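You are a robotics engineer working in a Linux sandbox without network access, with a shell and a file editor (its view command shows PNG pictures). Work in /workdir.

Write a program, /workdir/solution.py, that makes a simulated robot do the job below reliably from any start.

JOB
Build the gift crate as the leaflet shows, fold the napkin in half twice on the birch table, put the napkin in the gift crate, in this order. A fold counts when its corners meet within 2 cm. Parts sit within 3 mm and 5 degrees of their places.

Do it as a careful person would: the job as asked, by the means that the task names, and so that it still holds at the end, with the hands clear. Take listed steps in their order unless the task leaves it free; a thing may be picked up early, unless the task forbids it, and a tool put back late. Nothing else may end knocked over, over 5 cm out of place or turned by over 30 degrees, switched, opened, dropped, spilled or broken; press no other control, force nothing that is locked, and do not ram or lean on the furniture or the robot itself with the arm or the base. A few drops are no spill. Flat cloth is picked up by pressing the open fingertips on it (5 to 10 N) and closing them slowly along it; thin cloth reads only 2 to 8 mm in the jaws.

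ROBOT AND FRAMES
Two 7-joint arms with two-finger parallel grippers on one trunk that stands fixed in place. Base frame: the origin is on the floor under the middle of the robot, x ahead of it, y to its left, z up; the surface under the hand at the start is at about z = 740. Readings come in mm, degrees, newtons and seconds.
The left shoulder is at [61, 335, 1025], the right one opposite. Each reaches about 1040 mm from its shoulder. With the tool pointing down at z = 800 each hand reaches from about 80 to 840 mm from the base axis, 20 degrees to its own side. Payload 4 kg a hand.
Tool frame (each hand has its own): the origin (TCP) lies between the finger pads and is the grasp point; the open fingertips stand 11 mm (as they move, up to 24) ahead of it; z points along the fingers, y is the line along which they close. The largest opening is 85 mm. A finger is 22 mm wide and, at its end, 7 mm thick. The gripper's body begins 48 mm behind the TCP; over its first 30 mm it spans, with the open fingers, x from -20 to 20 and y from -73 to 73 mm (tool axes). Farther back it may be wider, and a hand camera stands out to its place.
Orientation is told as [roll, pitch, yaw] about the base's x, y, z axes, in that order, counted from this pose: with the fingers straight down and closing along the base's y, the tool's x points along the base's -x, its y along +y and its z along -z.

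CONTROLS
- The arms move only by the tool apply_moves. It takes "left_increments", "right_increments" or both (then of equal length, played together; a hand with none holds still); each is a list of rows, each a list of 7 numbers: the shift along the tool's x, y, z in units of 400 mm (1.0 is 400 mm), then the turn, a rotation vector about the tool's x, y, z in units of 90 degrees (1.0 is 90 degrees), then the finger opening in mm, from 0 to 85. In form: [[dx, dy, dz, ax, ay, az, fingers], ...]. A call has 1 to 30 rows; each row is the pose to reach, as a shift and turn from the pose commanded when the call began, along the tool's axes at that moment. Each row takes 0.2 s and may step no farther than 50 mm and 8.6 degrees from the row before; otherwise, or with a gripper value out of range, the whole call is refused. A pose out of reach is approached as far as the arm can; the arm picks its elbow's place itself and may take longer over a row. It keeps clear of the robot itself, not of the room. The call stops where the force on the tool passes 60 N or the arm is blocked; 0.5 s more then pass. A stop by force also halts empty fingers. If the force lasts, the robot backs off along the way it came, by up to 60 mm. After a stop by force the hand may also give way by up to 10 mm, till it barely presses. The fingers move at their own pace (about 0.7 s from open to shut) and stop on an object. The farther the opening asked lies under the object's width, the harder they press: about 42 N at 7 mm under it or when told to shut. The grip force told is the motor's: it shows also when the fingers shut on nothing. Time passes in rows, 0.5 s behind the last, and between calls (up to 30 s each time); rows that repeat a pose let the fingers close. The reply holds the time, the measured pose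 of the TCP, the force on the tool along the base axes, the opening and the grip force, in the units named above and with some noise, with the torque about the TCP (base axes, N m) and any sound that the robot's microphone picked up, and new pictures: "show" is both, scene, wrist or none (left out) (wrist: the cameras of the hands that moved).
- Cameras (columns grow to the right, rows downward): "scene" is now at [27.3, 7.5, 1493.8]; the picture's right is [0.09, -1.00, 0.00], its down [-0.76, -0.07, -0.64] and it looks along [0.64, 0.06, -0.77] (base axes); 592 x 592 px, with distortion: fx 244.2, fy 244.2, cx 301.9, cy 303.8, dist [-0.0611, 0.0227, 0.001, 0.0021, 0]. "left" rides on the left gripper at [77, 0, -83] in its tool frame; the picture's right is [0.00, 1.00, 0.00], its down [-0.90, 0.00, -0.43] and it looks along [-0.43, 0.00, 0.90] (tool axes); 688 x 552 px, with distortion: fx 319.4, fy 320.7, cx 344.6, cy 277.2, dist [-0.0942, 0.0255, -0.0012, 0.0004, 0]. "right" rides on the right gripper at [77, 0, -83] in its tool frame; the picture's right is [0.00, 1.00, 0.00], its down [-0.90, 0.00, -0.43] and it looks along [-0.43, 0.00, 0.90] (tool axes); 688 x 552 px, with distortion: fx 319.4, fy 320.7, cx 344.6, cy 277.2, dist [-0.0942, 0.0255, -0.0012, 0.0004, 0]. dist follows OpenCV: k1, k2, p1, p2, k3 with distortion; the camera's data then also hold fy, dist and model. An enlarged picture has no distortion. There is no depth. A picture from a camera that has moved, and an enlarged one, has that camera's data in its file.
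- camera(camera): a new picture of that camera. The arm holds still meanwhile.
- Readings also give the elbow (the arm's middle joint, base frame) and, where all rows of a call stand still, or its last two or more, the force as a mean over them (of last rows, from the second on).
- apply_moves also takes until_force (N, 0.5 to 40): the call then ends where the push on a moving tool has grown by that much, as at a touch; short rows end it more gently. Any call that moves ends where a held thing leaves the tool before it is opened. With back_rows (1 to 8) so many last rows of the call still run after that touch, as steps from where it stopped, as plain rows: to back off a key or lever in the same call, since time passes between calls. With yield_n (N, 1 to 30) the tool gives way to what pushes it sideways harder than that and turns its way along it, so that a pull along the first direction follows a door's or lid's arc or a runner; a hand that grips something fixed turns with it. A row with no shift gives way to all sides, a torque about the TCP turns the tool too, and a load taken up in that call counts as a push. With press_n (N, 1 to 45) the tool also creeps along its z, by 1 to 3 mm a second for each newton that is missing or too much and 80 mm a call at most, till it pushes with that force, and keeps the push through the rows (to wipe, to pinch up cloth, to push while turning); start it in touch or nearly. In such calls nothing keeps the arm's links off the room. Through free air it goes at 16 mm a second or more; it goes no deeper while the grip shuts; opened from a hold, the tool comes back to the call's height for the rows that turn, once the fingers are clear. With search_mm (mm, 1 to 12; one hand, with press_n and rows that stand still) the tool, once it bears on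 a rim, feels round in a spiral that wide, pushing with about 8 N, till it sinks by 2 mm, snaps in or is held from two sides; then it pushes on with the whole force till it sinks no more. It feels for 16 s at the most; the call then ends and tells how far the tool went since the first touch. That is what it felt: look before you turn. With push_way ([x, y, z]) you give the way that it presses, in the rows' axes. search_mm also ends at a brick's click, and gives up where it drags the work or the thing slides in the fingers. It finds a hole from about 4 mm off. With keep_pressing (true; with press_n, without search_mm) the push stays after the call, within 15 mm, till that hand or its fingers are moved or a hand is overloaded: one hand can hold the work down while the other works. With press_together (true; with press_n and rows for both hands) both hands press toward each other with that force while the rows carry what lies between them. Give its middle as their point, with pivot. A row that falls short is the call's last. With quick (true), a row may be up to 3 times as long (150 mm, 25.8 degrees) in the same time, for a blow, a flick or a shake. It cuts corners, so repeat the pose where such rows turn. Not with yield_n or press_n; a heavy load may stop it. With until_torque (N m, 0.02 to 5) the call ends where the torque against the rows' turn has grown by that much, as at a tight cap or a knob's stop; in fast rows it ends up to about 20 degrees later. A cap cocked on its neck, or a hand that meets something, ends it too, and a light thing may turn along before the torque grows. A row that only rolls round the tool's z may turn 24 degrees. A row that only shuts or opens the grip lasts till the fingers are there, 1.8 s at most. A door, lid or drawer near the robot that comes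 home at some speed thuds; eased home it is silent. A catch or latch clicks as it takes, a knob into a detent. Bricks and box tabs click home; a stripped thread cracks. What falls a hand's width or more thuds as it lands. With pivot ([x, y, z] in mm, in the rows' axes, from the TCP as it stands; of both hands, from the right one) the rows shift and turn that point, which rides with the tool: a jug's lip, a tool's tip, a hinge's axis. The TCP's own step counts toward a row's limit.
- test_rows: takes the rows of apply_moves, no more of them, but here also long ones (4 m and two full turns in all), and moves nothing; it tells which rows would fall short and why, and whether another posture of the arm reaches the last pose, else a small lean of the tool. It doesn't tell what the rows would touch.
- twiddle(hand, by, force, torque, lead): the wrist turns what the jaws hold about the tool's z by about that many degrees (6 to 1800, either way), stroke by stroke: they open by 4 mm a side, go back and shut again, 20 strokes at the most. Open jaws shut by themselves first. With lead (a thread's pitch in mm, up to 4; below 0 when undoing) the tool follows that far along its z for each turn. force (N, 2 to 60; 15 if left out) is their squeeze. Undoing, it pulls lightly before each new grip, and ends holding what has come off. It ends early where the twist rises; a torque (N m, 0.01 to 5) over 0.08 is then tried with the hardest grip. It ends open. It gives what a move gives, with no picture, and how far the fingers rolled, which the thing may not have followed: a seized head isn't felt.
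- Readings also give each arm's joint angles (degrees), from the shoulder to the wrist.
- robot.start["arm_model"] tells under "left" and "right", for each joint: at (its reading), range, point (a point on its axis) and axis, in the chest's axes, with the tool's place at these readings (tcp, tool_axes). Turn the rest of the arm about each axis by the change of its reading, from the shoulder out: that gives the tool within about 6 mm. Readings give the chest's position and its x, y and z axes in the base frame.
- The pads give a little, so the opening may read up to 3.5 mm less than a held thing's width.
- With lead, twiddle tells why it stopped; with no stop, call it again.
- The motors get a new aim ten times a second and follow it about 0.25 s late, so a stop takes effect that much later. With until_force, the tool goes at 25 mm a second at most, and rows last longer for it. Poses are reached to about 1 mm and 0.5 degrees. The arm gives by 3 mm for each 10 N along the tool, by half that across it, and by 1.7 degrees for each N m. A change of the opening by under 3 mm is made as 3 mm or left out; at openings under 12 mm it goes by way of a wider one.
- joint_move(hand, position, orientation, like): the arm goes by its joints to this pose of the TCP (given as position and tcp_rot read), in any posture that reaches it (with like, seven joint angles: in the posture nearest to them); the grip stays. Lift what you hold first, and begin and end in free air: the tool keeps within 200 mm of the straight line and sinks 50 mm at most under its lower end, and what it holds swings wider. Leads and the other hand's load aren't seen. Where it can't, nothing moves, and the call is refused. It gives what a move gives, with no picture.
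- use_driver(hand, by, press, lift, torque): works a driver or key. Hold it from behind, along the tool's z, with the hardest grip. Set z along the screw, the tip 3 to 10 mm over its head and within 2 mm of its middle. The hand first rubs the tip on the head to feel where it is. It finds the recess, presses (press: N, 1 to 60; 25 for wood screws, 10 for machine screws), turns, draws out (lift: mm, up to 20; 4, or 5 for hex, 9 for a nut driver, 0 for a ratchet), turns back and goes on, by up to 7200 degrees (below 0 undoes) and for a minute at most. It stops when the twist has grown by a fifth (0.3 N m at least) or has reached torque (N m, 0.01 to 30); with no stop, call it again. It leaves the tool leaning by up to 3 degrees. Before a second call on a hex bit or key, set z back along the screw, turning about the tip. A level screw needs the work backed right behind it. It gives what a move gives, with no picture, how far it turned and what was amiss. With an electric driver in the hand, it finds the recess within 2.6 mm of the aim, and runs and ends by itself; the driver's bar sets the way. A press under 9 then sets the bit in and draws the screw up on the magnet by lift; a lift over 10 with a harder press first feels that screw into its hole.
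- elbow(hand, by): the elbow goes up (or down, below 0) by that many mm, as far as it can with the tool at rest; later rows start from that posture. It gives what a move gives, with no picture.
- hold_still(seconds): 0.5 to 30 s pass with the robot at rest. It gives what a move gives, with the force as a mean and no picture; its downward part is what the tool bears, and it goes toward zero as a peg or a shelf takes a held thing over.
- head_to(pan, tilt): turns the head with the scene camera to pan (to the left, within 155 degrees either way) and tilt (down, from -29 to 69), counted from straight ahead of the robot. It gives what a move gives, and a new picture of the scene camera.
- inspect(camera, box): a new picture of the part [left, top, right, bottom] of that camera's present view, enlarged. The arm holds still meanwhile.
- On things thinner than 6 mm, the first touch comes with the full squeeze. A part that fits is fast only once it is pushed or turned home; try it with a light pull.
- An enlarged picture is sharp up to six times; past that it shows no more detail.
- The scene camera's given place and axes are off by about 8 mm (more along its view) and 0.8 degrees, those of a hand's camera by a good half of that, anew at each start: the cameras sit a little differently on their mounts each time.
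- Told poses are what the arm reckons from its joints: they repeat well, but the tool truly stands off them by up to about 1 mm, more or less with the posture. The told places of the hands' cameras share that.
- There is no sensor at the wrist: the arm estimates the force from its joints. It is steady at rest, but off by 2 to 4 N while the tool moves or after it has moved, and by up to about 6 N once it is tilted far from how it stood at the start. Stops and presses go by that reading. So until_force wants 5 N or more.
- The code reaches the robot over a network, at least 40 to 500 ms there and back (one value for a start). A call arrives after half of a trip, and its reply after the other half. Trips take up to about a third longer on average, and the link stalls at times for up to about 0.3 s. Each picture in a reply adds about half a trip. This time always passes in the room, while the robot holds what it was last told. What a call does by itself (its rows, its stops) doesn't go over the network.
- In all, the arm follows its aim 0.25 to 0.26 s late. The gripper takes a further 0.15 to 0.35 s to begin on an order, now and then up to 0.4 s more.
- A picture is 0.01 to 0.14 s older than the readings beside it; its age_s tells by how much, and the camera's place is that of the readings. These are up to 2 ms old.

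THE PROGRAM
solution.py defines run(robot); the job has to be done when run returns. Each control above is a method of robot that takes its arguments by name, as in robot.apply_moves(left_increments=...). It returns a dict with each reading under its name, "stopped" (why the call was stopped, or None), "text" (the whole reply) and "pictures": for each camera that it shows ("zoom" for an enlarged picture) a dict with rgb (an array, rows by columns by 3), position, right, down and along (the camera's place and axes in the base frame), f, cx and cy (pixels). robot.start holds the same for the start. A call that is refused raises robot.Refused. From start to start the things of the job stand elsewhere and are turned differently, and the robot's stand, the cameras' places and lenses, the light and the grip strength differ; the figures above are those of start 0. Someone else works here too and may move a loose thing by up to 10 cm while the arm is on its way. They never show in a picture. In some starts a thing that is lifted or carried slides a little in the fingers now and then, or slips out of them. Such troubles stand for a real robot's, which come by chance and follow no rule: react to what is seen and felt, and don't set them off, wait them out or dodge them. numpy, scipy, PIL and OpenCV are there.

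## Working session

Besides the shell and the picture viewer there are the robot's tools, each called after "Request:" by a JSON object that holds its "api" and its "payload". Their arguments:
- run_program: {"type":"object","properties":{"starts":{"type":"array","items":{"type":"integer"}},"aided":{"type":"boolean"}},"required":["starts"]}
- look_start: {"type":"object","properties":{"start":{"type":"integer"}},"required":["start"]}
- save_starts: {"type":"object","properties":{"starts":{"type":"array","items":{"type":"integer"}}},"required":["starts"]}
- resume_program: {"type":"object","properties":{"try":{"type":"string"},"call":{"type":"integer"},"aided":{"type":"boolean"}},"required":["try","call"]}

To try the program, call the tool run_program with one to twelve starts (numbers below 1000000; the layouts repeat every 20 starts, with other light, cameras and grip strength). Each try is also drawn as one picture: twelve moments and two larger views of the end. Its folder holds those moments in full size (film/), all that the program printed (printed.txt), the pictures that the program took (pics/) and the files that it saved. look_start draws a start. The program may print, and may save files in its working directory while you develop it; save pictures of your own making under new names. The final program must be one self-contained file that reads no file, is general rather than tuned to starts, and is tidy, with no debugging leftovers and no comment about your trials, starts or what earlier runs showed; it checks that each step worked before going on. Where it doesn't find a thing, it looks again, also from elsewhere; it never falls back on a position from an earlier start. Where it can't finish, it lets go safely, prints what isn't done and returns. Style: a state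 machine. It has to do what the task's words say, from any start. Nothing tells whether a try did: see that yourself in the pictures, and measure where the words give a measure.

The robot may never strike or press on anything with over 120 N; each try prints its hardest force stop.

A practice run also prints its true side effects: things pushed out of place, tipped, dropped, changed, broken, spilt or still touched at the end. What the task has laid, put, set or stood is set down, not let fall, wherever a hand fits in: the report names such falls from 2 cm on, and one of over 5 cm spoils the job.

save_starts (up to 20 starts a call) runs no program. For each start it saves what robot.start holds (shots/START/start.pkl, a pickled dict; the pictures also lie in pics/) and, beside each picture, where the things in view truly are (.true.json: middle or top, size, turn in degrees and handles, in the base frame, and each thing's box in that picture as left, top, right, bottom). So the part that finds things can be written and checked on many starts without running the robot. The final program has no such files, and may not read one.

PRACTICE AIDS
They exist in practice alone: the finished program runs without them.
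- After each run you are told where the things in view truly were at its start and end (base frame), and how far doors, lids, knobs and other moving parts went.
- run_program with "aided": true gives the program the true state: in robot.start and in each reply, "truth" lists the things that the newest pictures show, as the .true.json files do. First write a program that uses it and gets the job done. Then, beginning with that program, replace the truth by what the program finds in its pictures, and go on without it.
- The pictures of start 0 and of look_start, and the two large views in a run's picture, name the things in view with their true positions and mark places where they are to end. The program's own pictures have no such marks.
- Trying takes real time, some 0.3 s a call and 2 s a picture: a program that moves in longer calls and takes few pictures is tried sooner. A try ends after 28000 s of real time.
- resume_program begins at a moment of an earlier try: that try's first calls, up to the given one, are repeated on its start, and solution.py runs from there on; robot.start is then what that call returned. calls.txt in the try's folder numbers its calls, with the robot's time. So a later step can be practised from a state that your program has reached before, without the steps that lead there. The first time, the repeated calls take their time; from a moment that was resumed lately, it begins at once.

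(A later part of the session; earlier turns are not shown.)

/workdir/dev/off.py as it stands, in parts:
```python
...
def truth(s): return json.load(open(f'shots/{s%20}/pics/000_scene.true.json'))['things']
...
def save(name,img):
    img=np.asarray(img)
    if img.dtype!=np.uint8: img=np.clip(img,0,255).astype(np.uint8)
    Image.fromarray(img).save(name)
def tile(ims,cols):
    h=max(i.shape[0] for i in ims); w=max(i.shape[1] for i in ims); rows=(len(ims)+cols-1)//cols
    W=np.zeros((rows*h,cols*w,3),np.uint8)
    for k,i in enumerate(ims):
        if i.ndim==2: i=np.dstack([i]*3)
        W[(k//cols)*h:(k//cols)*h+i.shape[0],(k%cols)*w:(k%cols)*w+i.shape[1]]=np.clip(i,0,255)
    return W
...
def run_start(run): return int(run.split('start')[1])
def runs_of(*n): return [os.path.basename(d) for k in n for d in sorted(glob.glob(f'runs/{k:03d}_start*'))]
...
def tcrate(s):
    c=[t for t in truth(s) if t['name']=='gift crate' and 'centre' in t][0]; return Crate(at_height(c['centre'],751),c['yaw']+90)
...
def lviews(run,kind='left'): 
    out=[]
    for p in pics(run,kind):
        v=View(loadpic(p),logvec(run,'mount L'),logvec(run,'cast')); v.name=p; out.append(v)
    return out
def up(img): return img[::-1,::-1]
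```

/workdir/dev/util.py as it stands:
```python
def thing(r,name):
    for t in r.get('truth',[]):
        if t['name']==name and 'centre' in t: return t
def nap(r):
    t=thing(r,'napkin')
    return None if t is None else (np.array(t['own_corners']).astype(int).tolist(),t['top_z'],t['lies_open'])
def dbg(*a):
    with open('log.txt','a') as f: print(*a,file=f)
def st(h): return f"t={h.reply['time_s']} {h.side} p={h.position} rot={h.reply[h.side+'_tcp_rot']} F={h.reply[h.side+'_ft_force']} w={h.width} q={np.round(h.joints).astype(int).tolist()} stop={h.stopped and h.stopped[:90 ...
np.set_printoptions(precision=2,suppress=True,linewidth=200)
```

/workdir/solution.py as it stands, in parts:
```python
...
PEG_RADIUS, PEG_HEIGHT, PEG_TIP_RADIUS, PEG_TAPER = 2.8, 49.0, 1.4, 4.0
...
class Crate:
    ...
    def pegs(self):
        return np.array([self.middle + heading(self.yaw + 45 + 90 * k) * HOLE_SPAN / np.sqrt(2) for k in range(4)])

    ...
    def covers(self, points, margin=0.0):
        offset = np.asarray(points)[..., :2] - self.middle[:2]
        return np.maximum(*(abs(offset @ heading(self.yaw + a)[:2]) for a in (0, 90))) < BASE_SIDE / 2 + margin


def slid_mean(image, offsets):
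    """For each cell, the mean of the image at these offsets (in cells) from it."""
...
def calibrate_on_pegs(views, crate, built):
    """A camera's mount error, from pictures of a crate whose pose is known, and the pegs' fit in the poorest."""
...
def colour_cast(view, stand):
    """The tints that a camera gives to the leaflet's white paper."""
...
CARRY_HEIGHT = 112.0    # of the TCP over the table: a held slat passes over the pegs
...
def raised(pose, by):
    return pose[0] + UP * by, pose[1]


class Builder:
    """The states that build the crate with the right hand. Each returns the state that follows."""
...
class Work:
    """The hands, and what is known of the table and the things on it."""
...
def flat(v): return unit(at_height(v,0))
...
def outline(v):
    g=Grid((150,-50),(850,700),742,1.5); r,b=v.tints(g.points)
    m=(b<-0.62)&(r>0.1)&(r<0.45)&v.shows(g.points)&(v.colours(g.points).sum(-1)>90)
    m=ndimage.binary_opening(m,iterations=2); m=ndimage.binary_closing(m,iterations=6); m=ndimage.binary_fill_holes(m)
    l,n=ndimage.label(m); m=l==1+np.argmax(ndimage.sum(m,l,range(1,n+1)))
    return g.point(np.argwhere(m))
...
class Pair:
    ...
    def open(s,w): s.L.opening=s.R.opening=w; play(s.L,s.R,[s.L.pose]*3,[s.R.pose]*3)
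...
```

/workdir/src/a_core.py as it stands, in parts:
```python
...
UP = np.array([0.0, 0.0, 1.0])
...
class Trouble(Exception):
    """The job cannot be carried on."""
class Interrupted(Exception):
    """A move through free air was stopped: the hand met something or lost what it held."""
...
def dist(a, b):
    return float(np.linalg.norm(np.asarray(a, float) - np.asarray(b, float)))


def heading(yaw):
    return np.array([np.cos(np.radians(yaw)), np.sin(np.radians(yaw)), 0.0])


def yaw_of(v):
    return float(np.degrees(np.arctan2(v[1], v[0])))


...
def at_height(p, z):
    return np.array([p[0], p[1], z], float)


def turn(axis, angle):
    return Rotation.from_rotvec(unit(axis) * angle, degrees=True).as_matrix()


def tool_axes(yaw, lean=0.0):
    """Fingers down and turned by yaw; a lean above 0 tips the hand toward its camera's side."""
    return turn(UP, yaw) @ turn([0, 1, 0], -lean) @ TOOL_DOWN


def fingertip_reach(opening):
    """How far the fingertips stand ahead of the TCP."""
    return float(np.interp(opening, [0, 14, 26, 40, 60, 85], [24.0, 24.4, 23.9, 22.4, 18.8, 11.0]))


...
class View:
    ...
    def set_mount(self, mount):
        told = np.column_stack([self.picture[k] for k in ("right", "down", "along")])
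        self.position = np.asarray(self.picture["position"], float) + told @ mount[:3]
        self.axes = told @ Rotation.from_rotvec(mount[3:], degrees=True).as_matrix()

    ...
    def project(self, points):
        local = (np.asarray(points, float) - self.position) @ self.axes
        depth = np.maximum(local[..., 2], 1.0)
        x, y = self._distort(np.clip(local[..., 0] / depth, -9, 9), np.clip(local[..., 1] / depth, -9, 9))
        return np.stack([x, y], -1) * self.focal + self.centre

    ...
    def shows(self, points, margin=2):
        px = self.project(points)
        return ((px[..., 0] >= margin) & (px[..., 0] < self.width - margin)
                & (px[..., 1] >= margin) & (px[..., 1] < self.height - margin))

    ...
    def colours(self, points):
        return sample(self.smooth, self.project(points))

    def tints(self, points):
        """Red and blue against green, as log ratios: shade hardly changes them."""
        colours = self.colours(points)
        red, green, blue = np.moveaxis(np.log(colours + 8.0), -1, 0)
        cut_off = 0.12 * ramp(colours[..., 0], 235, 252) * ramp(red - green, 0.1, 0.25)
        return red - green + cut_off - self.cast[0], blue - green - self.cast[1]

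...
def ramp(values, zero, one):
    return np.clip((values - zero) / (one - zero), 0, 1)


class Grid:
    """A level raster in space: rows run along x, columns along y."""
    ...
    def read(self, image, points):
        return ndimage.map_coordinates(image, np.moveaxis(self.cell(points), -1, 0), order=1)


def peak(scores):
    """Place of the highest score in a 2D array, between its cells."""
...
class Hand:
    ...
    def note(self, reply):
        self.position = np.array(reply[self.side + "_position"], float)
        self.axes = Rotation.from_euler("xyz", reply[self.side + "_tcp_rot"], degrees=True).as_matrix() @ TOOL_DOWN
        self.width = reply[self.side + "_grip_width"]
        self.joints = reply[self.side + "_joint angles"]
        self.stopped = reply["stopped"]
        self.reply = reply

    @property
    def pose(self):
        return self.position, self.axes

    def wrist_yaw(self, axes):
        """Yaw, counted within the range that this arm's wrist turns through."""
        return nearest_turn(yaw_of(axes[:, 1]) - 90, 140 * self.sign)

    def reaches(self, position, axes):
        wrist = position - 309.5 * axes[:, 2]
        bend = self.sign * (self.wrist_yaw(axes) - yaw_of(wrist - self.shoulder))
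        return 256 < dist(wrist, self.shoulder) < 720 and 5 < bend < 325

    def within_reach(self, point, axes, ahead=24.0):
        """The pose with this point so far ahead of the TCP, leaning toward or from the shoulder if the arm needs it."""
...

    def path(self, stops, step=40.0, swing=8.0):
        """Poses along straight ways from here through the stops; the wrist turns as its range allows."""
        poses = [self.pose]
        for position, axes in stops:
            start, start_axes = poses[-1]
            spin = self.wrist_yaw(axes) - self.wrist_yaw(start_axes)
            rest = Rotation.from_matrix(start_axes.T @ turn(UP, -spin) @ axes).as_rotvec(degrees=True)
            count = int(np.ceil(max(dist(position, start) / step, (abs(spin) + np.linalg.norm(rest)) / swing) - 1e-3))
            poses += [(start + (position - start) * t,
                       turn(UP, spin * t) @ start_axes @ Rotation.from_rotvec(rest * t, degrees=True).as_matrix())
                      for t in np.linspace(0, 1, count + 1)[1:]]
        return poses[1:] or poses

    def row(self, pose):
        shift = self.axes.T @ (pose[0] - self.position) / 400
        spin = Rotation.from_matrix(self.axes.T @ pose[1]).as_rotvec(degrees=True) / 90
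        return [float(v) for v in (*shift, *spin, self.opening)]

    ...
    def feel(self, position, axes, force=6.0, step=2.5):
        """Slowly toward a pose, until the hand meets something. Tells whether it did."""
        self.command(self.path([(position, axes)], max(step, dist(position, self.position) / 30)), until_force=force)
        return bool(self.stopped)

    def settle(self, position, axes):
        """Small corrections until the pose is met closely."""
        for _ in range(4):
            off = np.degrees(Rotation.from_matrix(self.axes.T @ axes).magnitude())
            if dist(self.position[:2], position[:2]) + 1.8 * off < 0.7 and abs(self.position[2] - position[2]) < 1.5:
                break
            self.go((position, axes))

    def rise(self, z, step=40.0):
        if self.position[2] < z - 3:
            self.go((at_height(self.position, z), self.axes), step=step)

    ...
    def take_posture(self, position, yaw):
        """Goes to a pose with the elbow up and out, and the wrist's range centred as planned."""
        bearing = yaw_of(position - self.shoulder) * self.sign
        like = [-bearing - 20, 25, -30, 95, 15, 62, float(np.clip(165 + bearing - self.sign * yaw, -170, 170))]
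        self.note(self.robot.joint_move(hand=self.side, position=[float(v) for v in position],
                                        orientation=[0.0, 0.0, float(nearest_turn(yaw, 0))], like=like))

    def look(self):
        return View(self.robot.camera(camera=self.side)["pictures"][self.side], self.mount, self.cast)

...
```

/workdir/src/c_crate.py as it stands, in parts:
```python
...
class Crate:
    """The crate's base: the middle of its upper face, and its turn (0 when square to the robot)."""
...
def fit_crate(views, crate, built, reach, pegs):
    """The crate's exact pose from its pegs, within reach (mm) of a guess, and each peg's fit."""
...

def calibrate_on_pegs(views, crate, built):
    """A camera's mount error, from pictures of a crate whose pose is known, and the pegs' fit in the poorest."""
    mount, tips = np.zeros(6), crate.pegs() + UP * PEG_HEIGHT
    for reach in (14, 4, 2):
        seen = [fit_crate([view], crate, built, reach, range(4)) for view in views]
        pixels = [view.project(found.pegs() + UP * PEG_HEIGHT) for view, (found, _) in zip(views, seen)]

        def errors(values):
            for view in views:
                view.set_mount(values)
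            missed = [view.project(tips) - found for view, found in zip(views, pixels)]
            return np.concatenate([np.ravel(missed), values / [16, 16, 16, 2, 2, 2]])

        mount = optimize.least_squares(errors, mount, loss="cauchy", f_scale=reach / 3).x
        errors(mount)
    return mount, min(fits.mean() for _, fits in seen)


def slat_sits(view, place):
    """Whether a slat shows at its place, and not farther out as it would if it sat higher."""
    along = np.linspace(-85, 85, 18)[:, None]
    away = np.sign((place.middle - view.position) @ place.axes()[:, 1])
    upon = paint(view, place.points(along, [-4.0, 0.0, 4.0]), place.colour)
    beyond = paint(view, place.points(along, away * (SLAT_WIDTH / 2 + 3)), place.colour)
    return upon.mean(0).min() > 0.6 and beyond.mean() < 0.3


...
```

View /workdir/v/a.png

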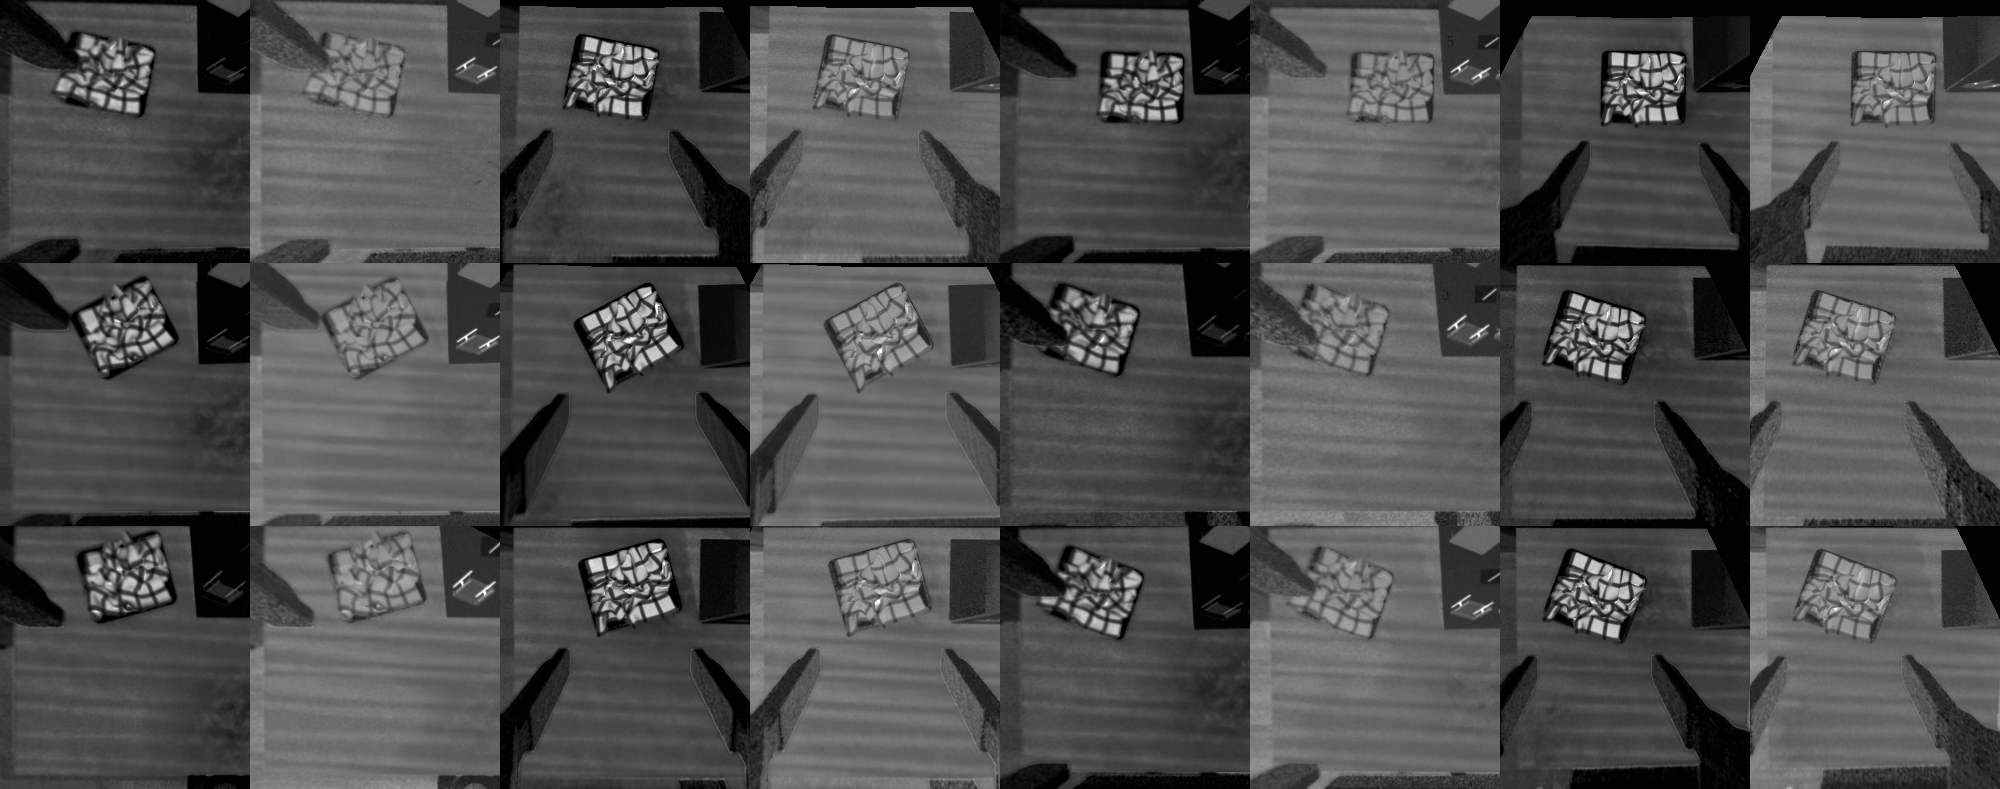

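```bash
cd /workdir; python3 - <<'E'
s=open('src/a_core.py').read()
old=s[s.index('    def path(self, stops'):s.index('    def row(self, pose)')]
new='''    def way(self, start, end):
        """The straight way between two poses, as a function of its share, and the angle turned on it."""
        spin = self.wrist_yaw(end[1]) - self.wrist_yaw(start[1])
        rest = Rotation.from_matrix(start[1].T @ turn(UP, -spin) @ end[1]).as_rotvec(degrees=True)

        def pose_at(share):
            return (start[0] + (end[0] - start[0]) * share,
                    turn(UP, spin * share) @ start[1] @ Rotation.from_rotvec(rest * share, degrees=True).as_matrix())

        return pose_at, abs(spin) + np.linalg.norm(rest)

    def path(self, stops, step=40.0, swing=8.0):
        """Poses along straight ways from here through the stops; the wrist turns as its range allows."""
        poses = [self.pose]
        for stop in stops:
            pose_at, angle = self.way(poses[-1], stop)
            count = int(np.ceil(max(dist(stop[0], poses[-1][0]) / step, angle / swing) - 1e-3))
            poses += [pose_at(share) for share in np.linspace(0, 1, count + 1)[1:]]
        return poses[1:] or poses

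'''
s=s.replace(old,new)
s=s.replace('''    def wrist_yaw(self''','''    @property
    def tip(self):
        return self.position + self.axes[:, 2] * fingertip_reach(self.opening)

    def wrist_yaw(self''')
s+='''

def command_all(poses, **options):
    """Plays the poses of one or both hands, given by hand, in one call."""
    robot = next(iter(poses)).robot
    reply = robot.apply_moves(**{hand.side + "_increments": [hand.row(pose) for pose in own]
                                 for hand, own in poses.items()}, **options)
    for hand in poses:
        hand.note(reply)
    return reply["stopped"]


def go_together(hands, stops, step):
    """Moves the hands in step; each stop holds a pose for each of them."""
    stops = list(stops)
    while stops:
        poses, last = {hand: [] for hand in hands}, [hand.pose for hand in hands]
        while stops:
            ways = [hand.way(start, end) for hand, start, end in zip(hands, last, stops[0])]
            count = int(np.ceil(max(max(dist(start[0], end[0]) / step, angle / 7, 0.1)
                                    for start, end, (_, angle) in zip(last, stops[0], ways))))
            shares = np.linspace(0, 1, count + 1)[1:31 - len(poses[hands[0]])]
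            for hand, (pose_at, _) in zip(hands, ways):
                poses[hand] += [pose_at(share) for share in shares]
            if len(shares) < count:
                break
            last = stops.pop(0)
        if command_all(poses):
            raise Interrupted(hands[0].stopped)
        if any(dist(hand.position, poses[hand][-1][0]) > 12 for hand in hands):
            raise Interrupted("an arm fell short")
'''
open('src/a_core.py','w').write(s)
E
cat > src/d_cloth.py <<'E'


# ---------------------------------------------------------------- seeing the napkin

NAPKIN_SIDE = 320.0
CHECK, STRIPE = NAPKIN_SIDE / 7, 8.0    # each check is a white stripe and a yellow field
TRAY_SIZE, TRAY_HEIGHT = np.array([170.0, 200.0]), 16.0


def yellow(view, points):
    """How surely (0 to 1) the points show the napkin's yellow fields."""
    red, blue = view.tints(points)
    return ramp(blue, -0.45, -0.68) * ramp(red + blue * 0.6, 0.05, -0.05) * view.shows(points)


def table_edge(view, inside, outward, length):
    """How far outward from a point on the table its edge lies: the sharpest drop in brightness."""
    steps = np.arange(0, length, 1.0)
    points = inside + steps[:, None, None] * outward + np.arange(-70, 70, 4.0)[:, None] * np.cross(UP, outward)
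    green = view.colours(points)[..., 1]
    drops = np.median((green[:-6] - green[6:]) * view.shows(points[6:]), 1)
    return float(steps[np.argmax(ndimage.gaussian_filter1d(drops, 1.5))] + 3)


class Tray:
    def __init__(self, middle, yaw):
        self.middle, self.yaw = np.array(middle, float), float(yaw)

    def gap_to(self, points):
        """From the rim outward; below 0 inside."""
        beyond = abs((np.asarray(points) - self.middle) @ turn(UP, self.yaw))[..., :2] - TRAY_SIZE / 2
        return np.linalg.norm(np.maximum(beyond, 0), axis=-1) + np.minimum(beyond.max(-1), 0)


def find_tray(view, about, reach):
    """The tray, full or empty, by its rim against the wood, and the fit (up to 1)."""
    grid = Grid(about - reach - 150, about + reach + 150, about[2], 1.5)
    blue = view.tints(grid.points)[1]
    wood = ramp(blue, -0.06, -0.16) * ramp(blue, -0.62, -0.5) * view.shows(grid.points)
    other = (1 - wood) * view.shows(grid.points)
    shares = np.linspace(-0.8, 0.8, 14)[:, None]
    near = np.linalg.norm(grid.points - about, axis=-1) <= reach
    best = (-1.0, None)
    for yaw in np.arange(-45, 45, 1.5):
        outward = np.repeat([heading(yaw + side)[:2] for side in range(0, 360, 90)], len(shares), 0)
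        rim = (outward @ turn(UP, yaw)[:2, :2] + np.tile(shares, (4, 1)) * (outward @ turn(UP, yaw - 90)[:2, :2]))
        rim = rim * TRAY_SIZE / 2 @ turn(UP, -yaw)[:2, :2]
        fits = near * (slid_mean(other, (rim - 2.5 * outward) / grid.step)
                       + slid_mean(wood, (rim + 3.5 * outward) / grid.step) - 1)
        if fits.max() > best[0]:
            best = (float(fits.max()), Tray(grid.point(peak(fits)), yaw))
    return best[1], best[0]


class Cloth:
    """The napkin in a picture, taken to lie level. The outline runs round its yellow fields."""

    def __init__(self, view, grid, allowed):
        self.view, self.grid = view, grid
        self.yellow = yellow(view, grid.points) * allowed
        fields = ndimage.binary_opening(self.yellow > 0.5, iterations=2).astype(np.uint8)
        disc = cv2.getStructuringElement(cv2.MORPH_ELLIPSE, (int(24 / grid.step) | 1,) * 2)
        joined = cv2.morphologyEx(fields, cv2.MORPH_CLOSE, disc, borderValue=0)
        contours = cv2.findContours(joined, cv2.RETR_EXTERNAL, cv2.CHAIN_APPROX_NONE)[0]
        contour = max(contours, key=cv2.contourArea, default=np.zeros((1, 1, 2), np.int32))
        self.mask = cv2.fillPoly(np.zeros_like(fields), [contour]) > 0
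        self.outline = grid.point(contour[:, 0, ::-1])
        self.area = self.mask.sum() * grid.step ** 2
        self.middle = grid.points[self.mask].mean(0)

    def farthest(self, direction):
        return self.outline[np.argmax(self.outline @ direction)]

    def weave(self, point, radius):
        """The yaw, within 45 degrees of 0, along which the stripes run round a point."""
        along_x, along_y = np.gradient(ndimage.gaussian_filter(self.yellow, 2 / self.grid.step))
        near = self.mask & (np.linalg.norm(self.grid.points - point, axis=-1) < radius)
        slopes = (along_x + 1j * along_y)[near]
        return float(np.degrees(np.angle((slopes ** 4 / (abs(slopes) ** 2 + 1e-9)).sum())) / 4)

    def border(self, point, outward, half_width=12.0):
        """Where the outline lies, seen from a point in the given direction."""
        steps = np.arange(-60, 340, 0.5)
        aside = np.linspace(-half_width, half_width, 7)[:, None, None] * np.cross(UP, outward)
        inside = self.grid.read(self.mask.astype(np.float32), point + aside + steps[:, None] * outward) > 0.5
        return point + outward * np.percentile(np.where(inside, steps, steps[0]).max(1), 70)

    def profile(self, start, way, steps, half_width):
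        """The blue tint along a band, step by step."""
        aside = np.arange(-half_width, half_width + 1, 2.0)[:, None, None] * np.cross(UP, way)
        return np.median(self.view.tints(start + aside + steps[:, None] * way)[1], 0)

    def edge_stripe(self, point, outward, half_width):
        """How much (0 to 1) a white stripe shows just beyond the yellow at this edge."""
        along = np.linspace(-half_width, half_width, 9)[:, None] * np.cross(UP, outward)
        edges = [self.border(spot, outward) for spot in point + along]
        steps = np.arange(-56, 22.0)
        blue = np.median([self.profile(edge, outward, steps, 8) for edge in edges], 0)
        wood, stripe = np.median(blue[steps > 13]), blue[steps < -30].max()
        return float((blue[(steps > 1) & (steps < 8)].max() - wood) / max(stripe - wood, 0.03))

    def middle_field(self, edge, inward):
        """The middle of the fourth field from an edge, by the stripes on both its sides, and how clear they are."""
        steps = np.arange(100, 215, 0.5)
        blue = ndimage.gaussian_filter1d(self.profile(edge, inward, steps, 10), 5)
        places = 3 * CHECK + (CHECK - STRIPE) / 2 + np.arange(-20, 20, 0.25)
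        stripes = sum(np.interp(places + side * CHECK / 2, steps, blue) for side in (-1, 1)) / 2
        return edge + inward * places[np.argmax(stripes)], float(stripes.max() - np.median(blue))

    def frame(self, point, yaw, spans):
        """The corners of the cloth's part round a point: near left, near right, far right, far left.

        spans tells how far from the point, ahead and to the left, the sides are measured.
        """
        ahead, left = heading(yaw), heading(yaw + 90)
        corners = []
        for x, y in ((-1, 1), (-1, -1), (1, -1), (1, 1)):
            spot = point + ahead * x * spans[0] + left * y * spans[1]
            corners.append(self.border(spot, ahead * x) + self.border(spot, left * y) - spot)
        return np.array(corners)
E
cat > src/g_fold.py <<'E'


# ---------------------------------------------------------------- folding the napkin

PINCH_OPENING = 44.0
LEAST_PINCH = 1.4       # the jaws read at least this much with cloth well between them


class Carry:
    """Both hands with cloth between their fingertips.

    A stop is their middle, then the yaw of the line from the right one to the left, their tilt about it and their span.
    """

    def __init__(self, left, right):
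        self.hands = (left, right)
        across = left.tip - right.tip
        self.stop = np.array([*(left.tip + right.tip) / 2, yaw_of(across), 0.0, np.linalg.norm(across[:2])])
        self.own_axes = [turn(UP, -self.stop[3]) @ hand.axes for hand in self.hands]

    @property
    def middle(self):
        return self.stop[:3]

    @property
    def span(self):
        return self.stop[5]

    def poses(self, stop):
        yaw, tilt, span = stop[3:]
        return [hand.within_reach(stop[:3] + heading(yaw) * hand.sign * span / 2,
                                  turn(heading(yaw), tilt) @ turn(UP, yaw) @ axes)
                for hand, axes in zip(self.hands, self.own_axes)]

    def go(self, *stops, step=14.0):
        """Through the stops; what a stop leaves out stays as it was."""
        poses = []
        for middle, *rest in stops:
            stop = np.array([*middle, *rest, *self.stop[3 + len(rest):]])
            count = int(max(dist(stop[:3], self.middle) / 45, abs(stop - self.stop)[3] / 10)) + 1
            poses += [self.poses(between) for between in np.linspace(self.stop, stop, count + 1)[1:]]
            self.stop = stop
        go_together(self.hands, poses, step)
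        if min(hand.width for hand in self.hands) < LEAST_PINCH / 2:
            raise Interrupted("the napkin has left the fingers")

    def stretch(self):
        """Draws the hands apart until the cloth between them is taut, and eases it a little."""
        for _ in range(6):
            rows = [self.poses(self.stop + [0, 0, 0, 0, 0, more]) for more in np.arange(4, 64, 4)]
            taut = command_all(dict(zip(self.hands, zip(*rows))), until_force=7)
            self.stop[5] = dist(*(hand.tip for hand in self.hands))
            if taut or self.span > 430:
                break
        dbg('taut', self.span, [h.width for h in self.hands], [h.reply[h.side + '_ft_force'] for h in self.hands])
        self.go((self.middle, *self.stop[3:5], self.span - 4))


class Folder:
    """The states that fold the napkin and lay it in the crate. Each returns the state that follows."""

    def __init__(self, work):
        self.work, self.left, self.right = work, work.left, work.right
        self.tray = None
        self.near_edge = self.left_edge = self.lane = None      # the table's edges; the y along which cloth is laid

    # -- seeing

    def over_table(self, x, y, height):
        return np.array([x, y, self.work.table_z + height])

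    def travel(self, hand, pose, opening=None):
        self.work.travel(hand, pose, self.work.table_z + CARRY_HEIGHT, opening)

    def park_right(self):
        self.travel(self.right, (self.over_table(400, self.work.crate.middle[1] - 60, 280), tool_axes(-90)), 60)

    def look_at(self, point, yaw, distance):
        self.travel(self.left, self.left.within_reach(point, tool_axes(yaw), distance), 85)
        return self.left.look()

    def cloth_in(self, view, height=2.0):
        work = self.work
        grid = Grid((self.near_edge - 30, work.crate.middle[1]), (self.near_edge + 600, self.left_edge + 30),
                    work.table_z + height, 1.0)
        return Cloth(view, grid, ~work.crate.covers(grid.points) & (work.stand.gap_to(grid.points) > 0))

    def survey(self, x, y, distance):
        """The napkin as the left hand sees it from above a place."""
        self.park_right()
        cloth = self.cloth_in(self.look_at(self.over_table(x, y, 0), 90, distance))
        dbg('survey', round(cloth.area), cloth.middle, tc(self.work.robot))
        return cloth

    def get_to_know(self):
        """Sets the left camera right by the crate's pegs, and finds the table's edges."""
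        work, left = self.work, self.left
        self.travel(self.right, (self.over_table(400, work.crate.middle[1] - 330, 320), tool_axes(-90)), 60)
        left.take_posture(self.over_table(430, 300, 320), 90)
        views = [self.look_at(work.crate.middle + UP * PEG_HEIGHT, yaw, distance)
                 for yaw, distance in ((0, 195), (90, 165), (225, 215))]
        mount, fit = calibrate_on_pegs(views, work.crate, work.built)
        dbg('mount L', mount, fit)
        left.mount = mount
        inside = self.over_table(420, work.crate.middle[1] + 370, 0)
        view = self.look_at(inside, 90, 360)
        view.cast = left.cast = colour_cast(view, work.stand)
        dbg('cast', left.cast)
        self.near_edge = inside[0] - table_edge(view, inside, heading(180), 245)
        inside = self.over_table(self.near_edge + 170, inside[1] + 200, 0)
        self.left_edge = inside[1] + table_edge(view, inside, heading(90), 230)
        crate_end = work.crate.pegs()[:, 1].max() + 20
        self.lane = max(crate_end + 215, min(self.left_edge - 285, 335))
        dbg('edges', self.near_edge, self.left_edge, self.lane)
        self.bundle = self.cloth_in(view, 25).middle
        return self.free_corner

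    # -- handling

    def pinch(self, grasps, opening=PINCH_OPENING, height=12.0):
        """Presses the open fingertips on the cloth at each hand's (point, axes) and shuts them along it."""
        poses = {hand: (at_height(point, self.work.table_z) - axes[:, 2] * fingertip_reach(opening), axes)
                 for hand, (point, axes) in grasps.items()}
        for hand, pose in poses.items():
            self.travel(hand, raised(pose, height + 50), opening)
        for hand, pose in poses.items():
            hand.go(raised(pose, height), step=20)
            hand.settle(*raised(pose, height))
            hand.feel(*raised(pose, -8), 5)
        dbg('touch', [h.tip for h in poses])
        rows = [[0.0] * 6 + [float(width)] for width in (opening, *np.arange(opening, 11, -3), 0, 0, 0)]
        reply = self.work.robot.apply_moves(**{hand.side + "_increments": rows for hand in poses}, press_n=7)
        for hand in poses:
            hand.note(reply)
            hand.opening = 0.0
        dbg('pinch', [h.width for h in poses], tc(self.work.robot))
        return all(hand.width >= LEAST_PINCH for hand in poses)

    def let_go(self, *hands, opening=40.0):
        for hand in hands:
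            hand.opening = opening
        command_all({hand: [hand.pose] * 3 for hand in hands})
        go_together(hands, [[raised(hand.pose, 90) for hand in hands]], 18)

    def pull(self, *tips):
        """The left hand takes what it holds through these points."""
        self.left.go(*(self.left.within_reach(tip, self.left.axes) for tip in tips), step=15)

    def square_to(self, hand, point, yaw, lean=0.0):
        """A grasp with the fingertips level; the hand leans more or less than asked if the arm needs it."""
        for change in sorted(range(-24, 25, 2), key=abs):
            axes = tool_axes(yaw, lean + change)
            if hand.reaches(at_height(point, self.work.table_z) - axes[:, 2] * 24, axes):
                return point, axes
        raise Trouble("the napkin is out of reach")

    def lay_over_edge(self, carry, hanging, end, tilt):
        """Hangs the cloth in front of the table and draws it over the edge, so that it comes to lie smooth."""
        def stop(x, height):
            return self.over_table(self.near_edge + x, self.lane, height), 90, tilt

        carry.go(stop(-18, hanging + 25), step=22)
        carry.go(stop(-18, hanging - 35), stop(60, hanging - 50), stop(end - 25, 32), stop(end, 10 + tilt / 8))
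        dbg('laid', tc(self.work.robot))
        self.let_go(*carry.hands)

    # -- states

    def free_corner(self):
        """Takes the bundle's near left corner by its crest and lays it out in front of the tray."""
        left = self.left
        view = self.look_at(at_height(self.bundle, self.work.table_z + TRAY_HEIGHT), 180, 200)
        self.tray, fit = find_tray(view, at_height(self.cloth_in(view, 22).middle, self.work.table_z + TRAY_HEIGHT), 25)
        ahead, aside = heading(self.tray.yaw), heading(self.tray.yaw + 90)
        corner = self.cloth_in(view, 22).farthest(aside - ahead)
        dbg('tray', self.tray.middle, self.tray.yaw, fit, 'corner', (corner - self.tray.middle) @ turn(UP, self.tray.yaw), tc(self.work.robot))
        crest = self.tray.middle - ahead * 69 + aside * 83
        axes = tool_axes(self.tray.yaw + 180)
        pose = (at_height(crest, self.work.table_z + 20) - axes[:, 2] * 24, axes)
        self.travel(left, raised(pose, 70), 56)
        left.go(pose, step=12)
        for left.opening in (0,):
            left.note(self.work.robot.apply_moves(left_increments=[[0.0] * 6 + [float(w)] for w in (48, 40, 32, 24, 16, 0, 0, 0)]))
        dbg('snatch', left.width)
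        goal = crest - ahead * 97 + aside * 31
        goal[1] = min(goal[1], self.left_edge - 35)
        self.pull(self.over_table(*crest[:2], 50), self.over_table(*goal[:2], 50), self.over_table(*goal[:2], 6))
        self.let_go(left, opening=60)
        return self.draw_out

    def draw_out(self):
        """Draws the napkin out of the tray by its near right corner."""
        ahead, aside = heading(self.tray.yaw), heading(self.tray.yaw + 90)
        cloth = self.cloth_in(self.look_at(self.tray.middle - ahead * 40, self.tray.yaw + 180, 200), TRAY_HEIGHT)
        corner = cloth.farthest(-aside - ahead)
        dbg('corner', corner, tc(self.work.robot))
        point = corner + ahead * 18 + aside * 38
        self.pinch({self.left: (point, tool_axes(self.tray.yaw + 180))}, 60, 28)
        goal = self.over_table(self.near_edge + 140, max(self.lane - 130, min(point[1] - 110, 270)), 56)
        self.pull(self.over_table(*point[:2], 56), goal, goal - UP * 51)
        self.let_go(self.left, opening=60)
        return self.spread

    def spread(self):
        """Lifts the napkin by two corners, stretches it and lays it flat."""
        cloth = self.survey(self.near_edge + 230, self.lane + 20, 330)
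        corners = [cloth.farthest(heading(135)), cloth.farthest(heading(225))]
        yaw = yaw_of(corners[0] - corners[1]) - 90
        dbg('corners', corners, yaw)
        self.pinch({hand: self.square_to(hand, corner + heading(yaw) * 20 - heading(yaw + 90) * hand.sign * 11, yaw + 90 * hand.sign)
                    for hand, corner in zip((self.left, self.right), corners)})
        carry = Carry(self.left, self.right)
        carry.go((carry.middle + UP * 50,), (self.over_table(self.near_edge + 170, self.lane, 290), 90, 0, carry.span - 15), step=20)
        carry.stretch()
        dbg('hang', tc(self.work.robot))
        self.lay_over_edge(carry, 275, 320, -10)
        return self.fold_once

    def fold_once(self):
        """Lifts the flat napkin by its middle line, so that it hangs in half, and lays it down that way."""
        cloth = self.survey(self.near_edge + 170, self.lane, 290)
        point = self.over_table(self.near_edge + 120, cloth.middle[1], 2)
        yaw = cloth.weave(point, 110)
        ahead, aside = heading(yaw), heading(yaw + 90)
        point = (cloth.border(point, aside) + cloth.border(point, -aside)) / 2
        stripe = cloth.edge_stripe(point, -ahead, 110)
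        grasps = {}
        for hand in (self.left, self.right):
            inner = cloth.border(point, aside * hand.sign) - aside * hand.sign * 20
            field, clear = cloth.middle_field(cloth.border(inner, -ahead), ahead)
            middle = field + ahead * STRIPE / 2 * (-1 if stripe > 0.5 else 1)
            side_stripe = cloth.edge_stripe(point, aside * hand.sign, 50)
            edge = cloth.border(middle, aside * hand.sign) + aside * hand.sign * STRIPE * (side_stripe > 0.5)
            dbg('mid', cloth.border(inner, -ahead), field, clear, stripe, side_stripe, edge)
            grasps[hand] = self.square_to(hand, edge - aside * hand.sign * 16 + ahead * BIAS1, yaw + 90 * hand.sign)
        self.pinch(grasps)
        carry = Carry(self.left, self.right)
        carry.go((carry.middle + UP * 80,), (carry.middle + UP * 175,))
        dbg('hang', tc(self.work.robot), [h.tip for h in carry.hands])
        self.lay_over_edge(carry, 155, 205, 22)
        return self.fold_twice

    def fold_twice(self):
        """Lifts the half by its middle line, turns it across and lays it down as a quarter."""
        cloth = self.survey(self.near_edge + 130, self.lane, 270)
        yaw = cloth.weave(cloth.middle, 200)
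        ahead, aside = heading(yaw), heading(yaw + 90)
        stripes = [cloth.edge_stripe(cloth.middle, aside * side, 45) for side in (1, -1)]
        dbg('frame', cloth.frame(cloth.middle, yaw, (50, 125)).round().tolist(), stripes)
        grasps = {}
        for hand, inset, lean in ((self.left, 26, 8), (self.right, 16, -17)):
            inner = cloth.border(cloth.middle, ahead * hand.sign) - ahead * hand.sign * 22
            field, clear = cloth.middle_field(cloth.border(inner, aside), -aside)
            middle = field + aside * STRIPE / 2 * np.sign(stripes[0] - stripes[1])
            edge = cloth.border(middle, ahead * hand.sign)
            dbg('mid', field, clear, edge)
            grasps[hand] = self.square_to(hand, edge - ahead * hand.sign * inset + aside * BIAS2, yaw + 180, lean)
        self.pinch(grasps)
        carry = Carry(self.left, self.right)
        carry.go((carry.middle + UP * 80,), (carry.middle + UP * 175,))
        dbg('hang', tc(self.work.robot), [h.tip for h in carry.hands])
        carry.go((self.over_table(self.near_edge + 70, self.lane, 180), 90, 15), step=20)
        self.lay_over_edge(carry, 155, 205, 22)
        return self.put_in_crate

    def put_in_crate(self):
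        cloth = self.survey(self.near_edge + 130, self.lane, 220)
        return None

    def recover(self):
        dbg(st(self.left)); dbg(st(self.right))
        raise Trouble("stopped")
BIAS1 = BIAS2 = 0
E
cat >> dev/util.py <<'E'
def tc(robot):
    if 'truth' not in robot.start: return ''
    t=thing(robot.camera(camera='scene'),'napkin')
    if t is None: return 'unseen'
    C=np.array(t['own_corners']); return f"T{C.astype(int).tolist()} d03={dist(C[0],C[3]):.0f} d12={dist(C[1],C[2]):.0f} all={max(dist(a,b) for a in C for b in C):.0f}"
def drive(work,state):
    try:
        while state:
            work.visits[state.__name__] += 1
            if work.visits[state.__name__] > 8: raise Trouble(f"{state.__name__} keeps failing")
            try:
                dbg('-', state.__name__); state = state()
            except Interrupted as why:
                dbg('INTERRUPTED', why); state = state.__self__.recover
    except Trouble as trouble:
        dbg('TROUBLE',trouble)
E
cat > dev/e18.py <<'E'
def run(robot):
    work = Work(robot); L,R=work.left,work.right; work.built=0
    b = Builder(work, None)
    L.rise(1060); L.go((np.array([400, 420, 1080.0]), tool_axes(40)))
    R.rise(1060); R.take_posture(np.array([450, -380, 1060.0]), -90)
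    b.get_to_know()
    drive(work,Folder(work).get_to_know)
E
cat > dev/mk <<'E'
cd /workdir; cat src/*.py dev/util.py dev/$1.py > solution.py; python3 -c "import solution"
E
bash dev/mk e18
python3 - <<'E'
exec(open('dev/off.py').read())
for r in runs_of(28):
    V=lviews(r); T=truth(run_start(r)); tb=np.array([t for t in T if t['name']=='birch table'][0]['top']); c=tcrate(run_start(r))
    ins=np.array([420,c.middle[1]+370,740.]); ne=ins[0]-table_edge(V[-4],ins,heading(180),245)
    ins=np.array([ne+170,ins[1]+200,740]); le=ins[1]+table_edge(V[-4],ins,heading(90),230)
    C=np.array([t for t in T if t['name']=='napkin'][0]['own_corners'])
    print(r,ne-tb[0]+290,le-tb[1]-585)
    for v in V[-3:]:
        g=Grid((ne,c.middle[1]+200),(ne+600,le),762,1.0); t0=time.time(); cl=Cloth(v,g,True); tr,f=find_tray(v,at_height(cl.middle,756),25); M=turn(UP,tr.yaw)
        print('  ',tr.middle[:2],tr.yaw,round(f,2),((C[:2]-tr.middle)@M)[:,:2].round().tolist(),[((cl.farthest(M@d)-tr.middle)@M)[:2].round().tolist() for d in ([-1,1,0],[-1,-1,0])],round(time.time()-t0,2))
E
```

```text
028_start101 -4.0 17.0Traceback (most recent call last):
  File "<stdin>", line 9, in <module>
  File "src/d_cloth.py", line 66, in __init__
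    self.mask = cv2.fillPoly(np.zeros_like(fields), [contour]) > 0
                ~~~~~~~~~~~~^^^^^^^^^^^^^^^^^^^^^^^^^^^^^^^^^^
cv2.error: OpenCV(4.12.0) :-1: error: (-5:Bad argument) in function 'fillPoly'
> Overload resolution failed:
>  - fillPoly() missing required argument 'color' (pos 3)
>  - fillPoly() missing required argument 'color' (pos 3)
```

```bash
cd /workdir; sed -i 's/cv2.fillPoly(np.zeros_like(fields), \[contour\]) > 0/cv2.fillPoly(np.zeros_like(fields), [contour], 1) > 0/' src/d_cloth.py; cat > dev/t7.py <<'E'
exec(open('dev/off.py').read())
for r in runs_of(28):
    V=lviews(r); T=truth(run_start(r)); tb=np.array([t for t in T if t['name']=='birch table'][0]['top']); c=tcrate(run_start(r))
    ins=np.array([420,c.middle[1]+370,740.]); ne=ins[0]-table_edge(V[-4],ins,heading(180),245)
    ins=np.array([ne+170,ins[1]+200,740]); le=ins[1]+table_edge(V[-4],ins,heading(90),230)
    C=np.array([t for t in T if t['name']=='napkin'][0]['own_corners'])
    print(r,ne-tb[0]+290,le-tb[1]-585)
    for v in V[-3:]:
        g=Grid((ne,c.middle[1]+200),(ne+600,le),762,1.0); t0=time.time(); cl=Cloth(v,g,True); tr,f=find_tray(v,at_height(cl.middle,756),25); M=turn(UP,tr.yaw)
        print('  ',tr.middle[:2],tr.yaw,round(f,2),((C[:2]-tr.middle)@M)[:,:2].round().tolist(),[((cl.farthest(M@d)-tr.middle)@M)[:2].round().tolist() for d in ([-1,1,0],[-1,-1,0])],round(time.time()-t0,2))
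E
python3 dev/t7.py
```

```text
028_start101 -4.0 17.0
   [612.62 459.75] -12.0 0.52 [[-78.0, 93.0], [-77.0, -89.0]] [[-72.0, 90.0], [-66.0, -83.0]] 0.31
   [616.66 460.01] -12.0 0.62 [[-82.0, 92.0], [-81.0, -90.0]] [[-28.0, 82.0], [-67.0, -79.0]] 0.3
   [611.59 462.27] -12.0 0.55 [[-76.0, 91.0], [-75.0, -91.0]] [[-64.0, 84.0], [-72.0, -79.0]] 0.29
028_start104 -4.0 2.0
   [586.85 285.85] -1.5 0.44 [[-75.0, 92.0], [-77.0, -90.0]] [[-65.0, 87.0], [-65.0, -83.0]] 0.37
   [590.73 281.48] -1.5 0.5 [[-79.0, 96.0], [-81.0, -86.0]] [[-47.0, 61.0], [-65.0, -72.0]] 0.32
   [584.99 288.71] -1.5 0.42 [[-73.0, 89.0], [-75.0, -93.0]] [[-58.0, 80.0], [-68.0, -79.0]] 0.29
028_start105 -5.0 13.0
   [632.23 321.05] 30.0 0.62 [[-77.0, 95.0], [-87.0, -86.0]] [[-70.0, 97.0], [-79.0, -81.0]] 0.29
   [631.08 319.62] 28.5 0.56 [[-78.0, 94.0], [-83.0, -88.0]] [[-82.0, 92.0], [-73.0, -82.0]] 0.29
   [631.52 319.52] 28.5 0.63 [[-78.0, 94.0], [-83.0, -87.0]] [[-67.0, 86.0], [-76.0, -79.0]] 0.29
028_start109 -4.0 15.0
   [674.41 350.25] -16.5 0.7 [[-77.0, 95.0], [-81.0, -87.0]] [[-73.0, 97.0], [-72.0, -81.0]] 0.3
   [674.66 349.89] -18.0 0.75 [[-80.0, 93.0], [-79.0, -89.0]] [[-82.0, 84.0], [-69.0, -79.0]] 0.29
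   [674.63 351.08] -18.0 0.72 [[-80.0, 92.0], [-79.0, -90.0]] [[-65.0, 89.0], [-73.0, -81.0]] 0.29
028_start114 -6.0 9.0
   [761.09 267.72] 16.5 0.57 [[-78.0, 94.0], [-85.0, -87.0]] [[-69.0, 97.0], [-78.0, -82.0]] 0.31
   [760.52 267.04] 15.0 0.55 [[-80.0, 93.0], [-82.0, -89.0]] [[-83.0, 89.0], [-73.0, -83.0]] 0.31
   [760.09 266.53] 15.0 0.53 [[-80.0, 93.0], [-82.0, -88.0]] [[-63.0, 85.0], [-74.0, -80.0]] 0.3
028_start117 2.0 -9.0
   [630.02 399.47] -21.0 0.58 [[-79.0, 94.0], [-80.0, -88.0]] [[-73.0, 90.0], [-69.0, -82.0]] 0.29
   [632.15 400.01] -21.0 0.7 [[-81.0, 92.0], [-82.0, -89.0]] [[-78.0, 81.0], [-66.0, -78.0]] 0.28
   [629.65 399.7 ] -21.0 0.56 [[-78.0, 93.0], [-79.0, -88.0]] [[-64.0, 88.0], [-72.0, -79.0]] 0.3
```

```bash
cd /workdir; python3 - <<'E'
exec(open('dev/off.py').read())
ims=[]
for r in runs_of(28):
    V=lviews(r); T=truth(run_start(r)); tb=np.array([t for t in T if t['name']=='birch table'][0]['top']); c=tcrate(run_start(r))
    print(r,[ (lambda k:((k[0].middle-c.middle)[:2].round(1).tolist(),round(k[0].yaw-c.yaw,1),k[1].round(2).tolist()))(fit_crate([v],c,0,6,range(4))) for v in V[1:4]])
    for v in (V[-4],V[-2]):
        g=Grid((tb[0]-330,tb[1]+485),(tb[0]+130,tb[1]+635),740,1.0); im=v.colours(g.points); im[::10,100]=(255,0,0); im[40,::10]=(255,0,0); ims.append(up(im))
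save('v/a.png',tile(ims,12))
E
```

```text
028_start101 [([-0.9, 0.1], 0.1, [0.31, 0.42, 0.18, 0.27]), ([-0.9, -1.1], -0.1, [0.37, 0.34, 0.22, 0.19]), ([-0.3, 0.1], -0.3, [0.19, 0.35, 0.46, 0.19])]
028_start104 [([0.7, -0.2], 0.5, [0.35, 0.26, 0.35, 0.3]), ([1.0, -0.3], 0.5, [0.27, 0.17, 0.32, 0.3]), ([0.3, -0.4], 0.5, [0.24, 0.15, 0.31, 0.29])]
028_start105 [([0.3, 0.4], 0.4, [0.3, 0.29, 0.35, 0.26]), ([-0.2, 0.1], 0.3, [0.29, 0.28, 0.39, 0.3]), ([0.1, 0.2], 0.3, [0.32, 0.22, 0.43, 0.34])]
028_start109 [([0.5, 0.0], 0.2, [0.33, 0.47, 0.51, 0.33]), ([-0.2, -0.6], 0.2, [0.34, 0.26, 0.5, 0.52]), ([-0.3, -0.6], 0.1, [0.47, 0.28, 0.36, 0.34])]
028_start114 [([-1.1, 1.4], -0.7, [0.27, 0.45, 0.22, 0.24]), ([0.0, 0.1], -0.5, [0.31, 0.31, 0.31, 0.27]), ([-3.2, 2.3], 0.4, [0.2, 0.45, 0.24, 0.27])]
028_start117 [([0.9, -0.3], -0.1, [0.19, 0.38, 0.53, 0.32]), ([-0.8, 0.0], -0.2, [0.27, 0.3, 0.48, 0.52]), ([0.7, -1.1], -0.3, [0.42, 0.25, 0.35, 0.18])]
```

View /workdir/v/a.png

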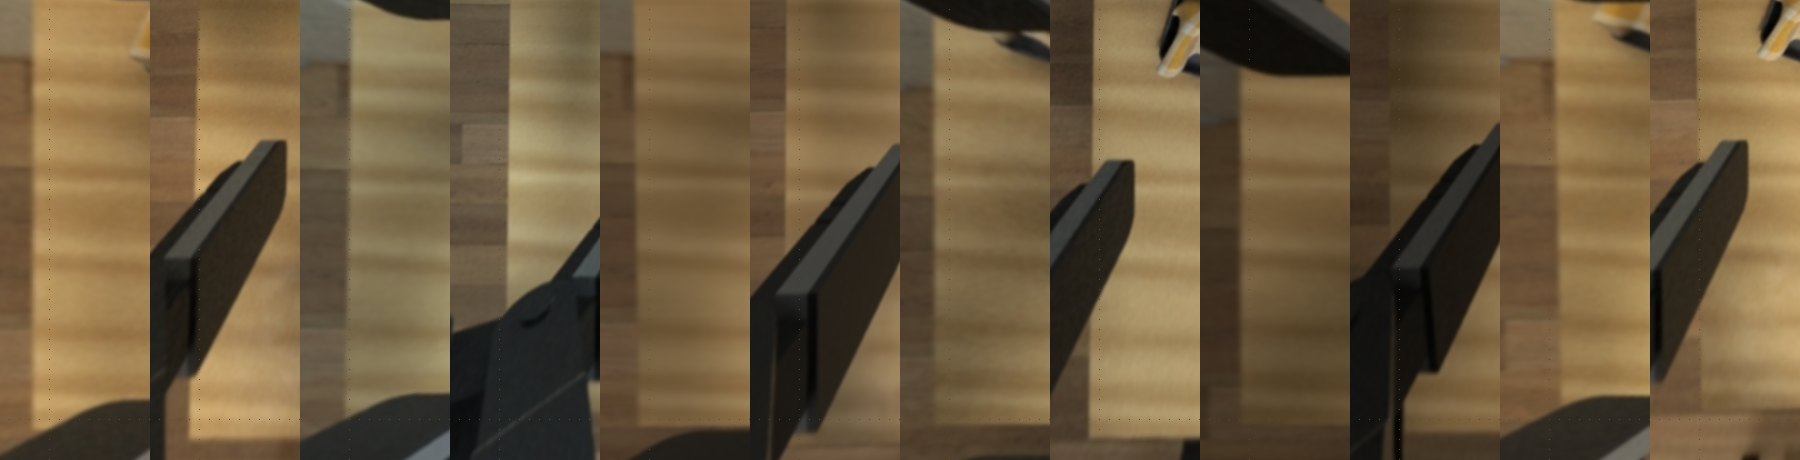

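```bash
cd /workdir; python3 - <<'E'
s=open('src/c_crate.py').read()
old=s[s.index('def calibrate_on_pegs'):s.index('def slat_sits')]
new='''def calibrate_on_pegs(views, crate, built):
    """A camera's mount error, from pictures of a crate whose pose is about known, and the pegs' fit in the poorest."""
    values = np.zeros(10)
    for reach in (14, 4, 2):
        seen = [fit_crate([view], crate, built, reach, range(4)) for view in views]
        pixels = [view.project(found.pegs() + UP * PEG_HEIGHT) for view, (found, _) in zip(views, seen)]

        def errors(values):
            tips = Crate(crate.middle + values[6:9], crate.yaw + values[9]).pegs() + UP * PEG_HEIGHT
            for view in views:
                view.set_mount(values[:6])
            missed = [view.project(tips) - found for view, found in zip(views, pixels)]
            return np.concatenate([np.ravel(missed), values / [10, 10, 10, 1, 1, 1, 4, 4, 3, 1]])

        values = optimize.least_squares(errors, values, loss="cauchy", f_scale=reach / 2).x
        dbg('pegs', values, np.std(errors(values)[:-10]))
    return values[:6], min(fits.mean() for _, fits in seen)


'''
open('src/c_crate.py','w').write(s.replace(old,new))
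s=open('src/g_fold.py').read()
s=s.replace("((0, 195), (90, 165), (225, 215))]","((0, 140), (20, 330), (90, 230), (180, 130), (225, 310))]")
open('src/g_fold.py','w').write(s)
E
bash dev/mk e18
```

```text
(no output)
```

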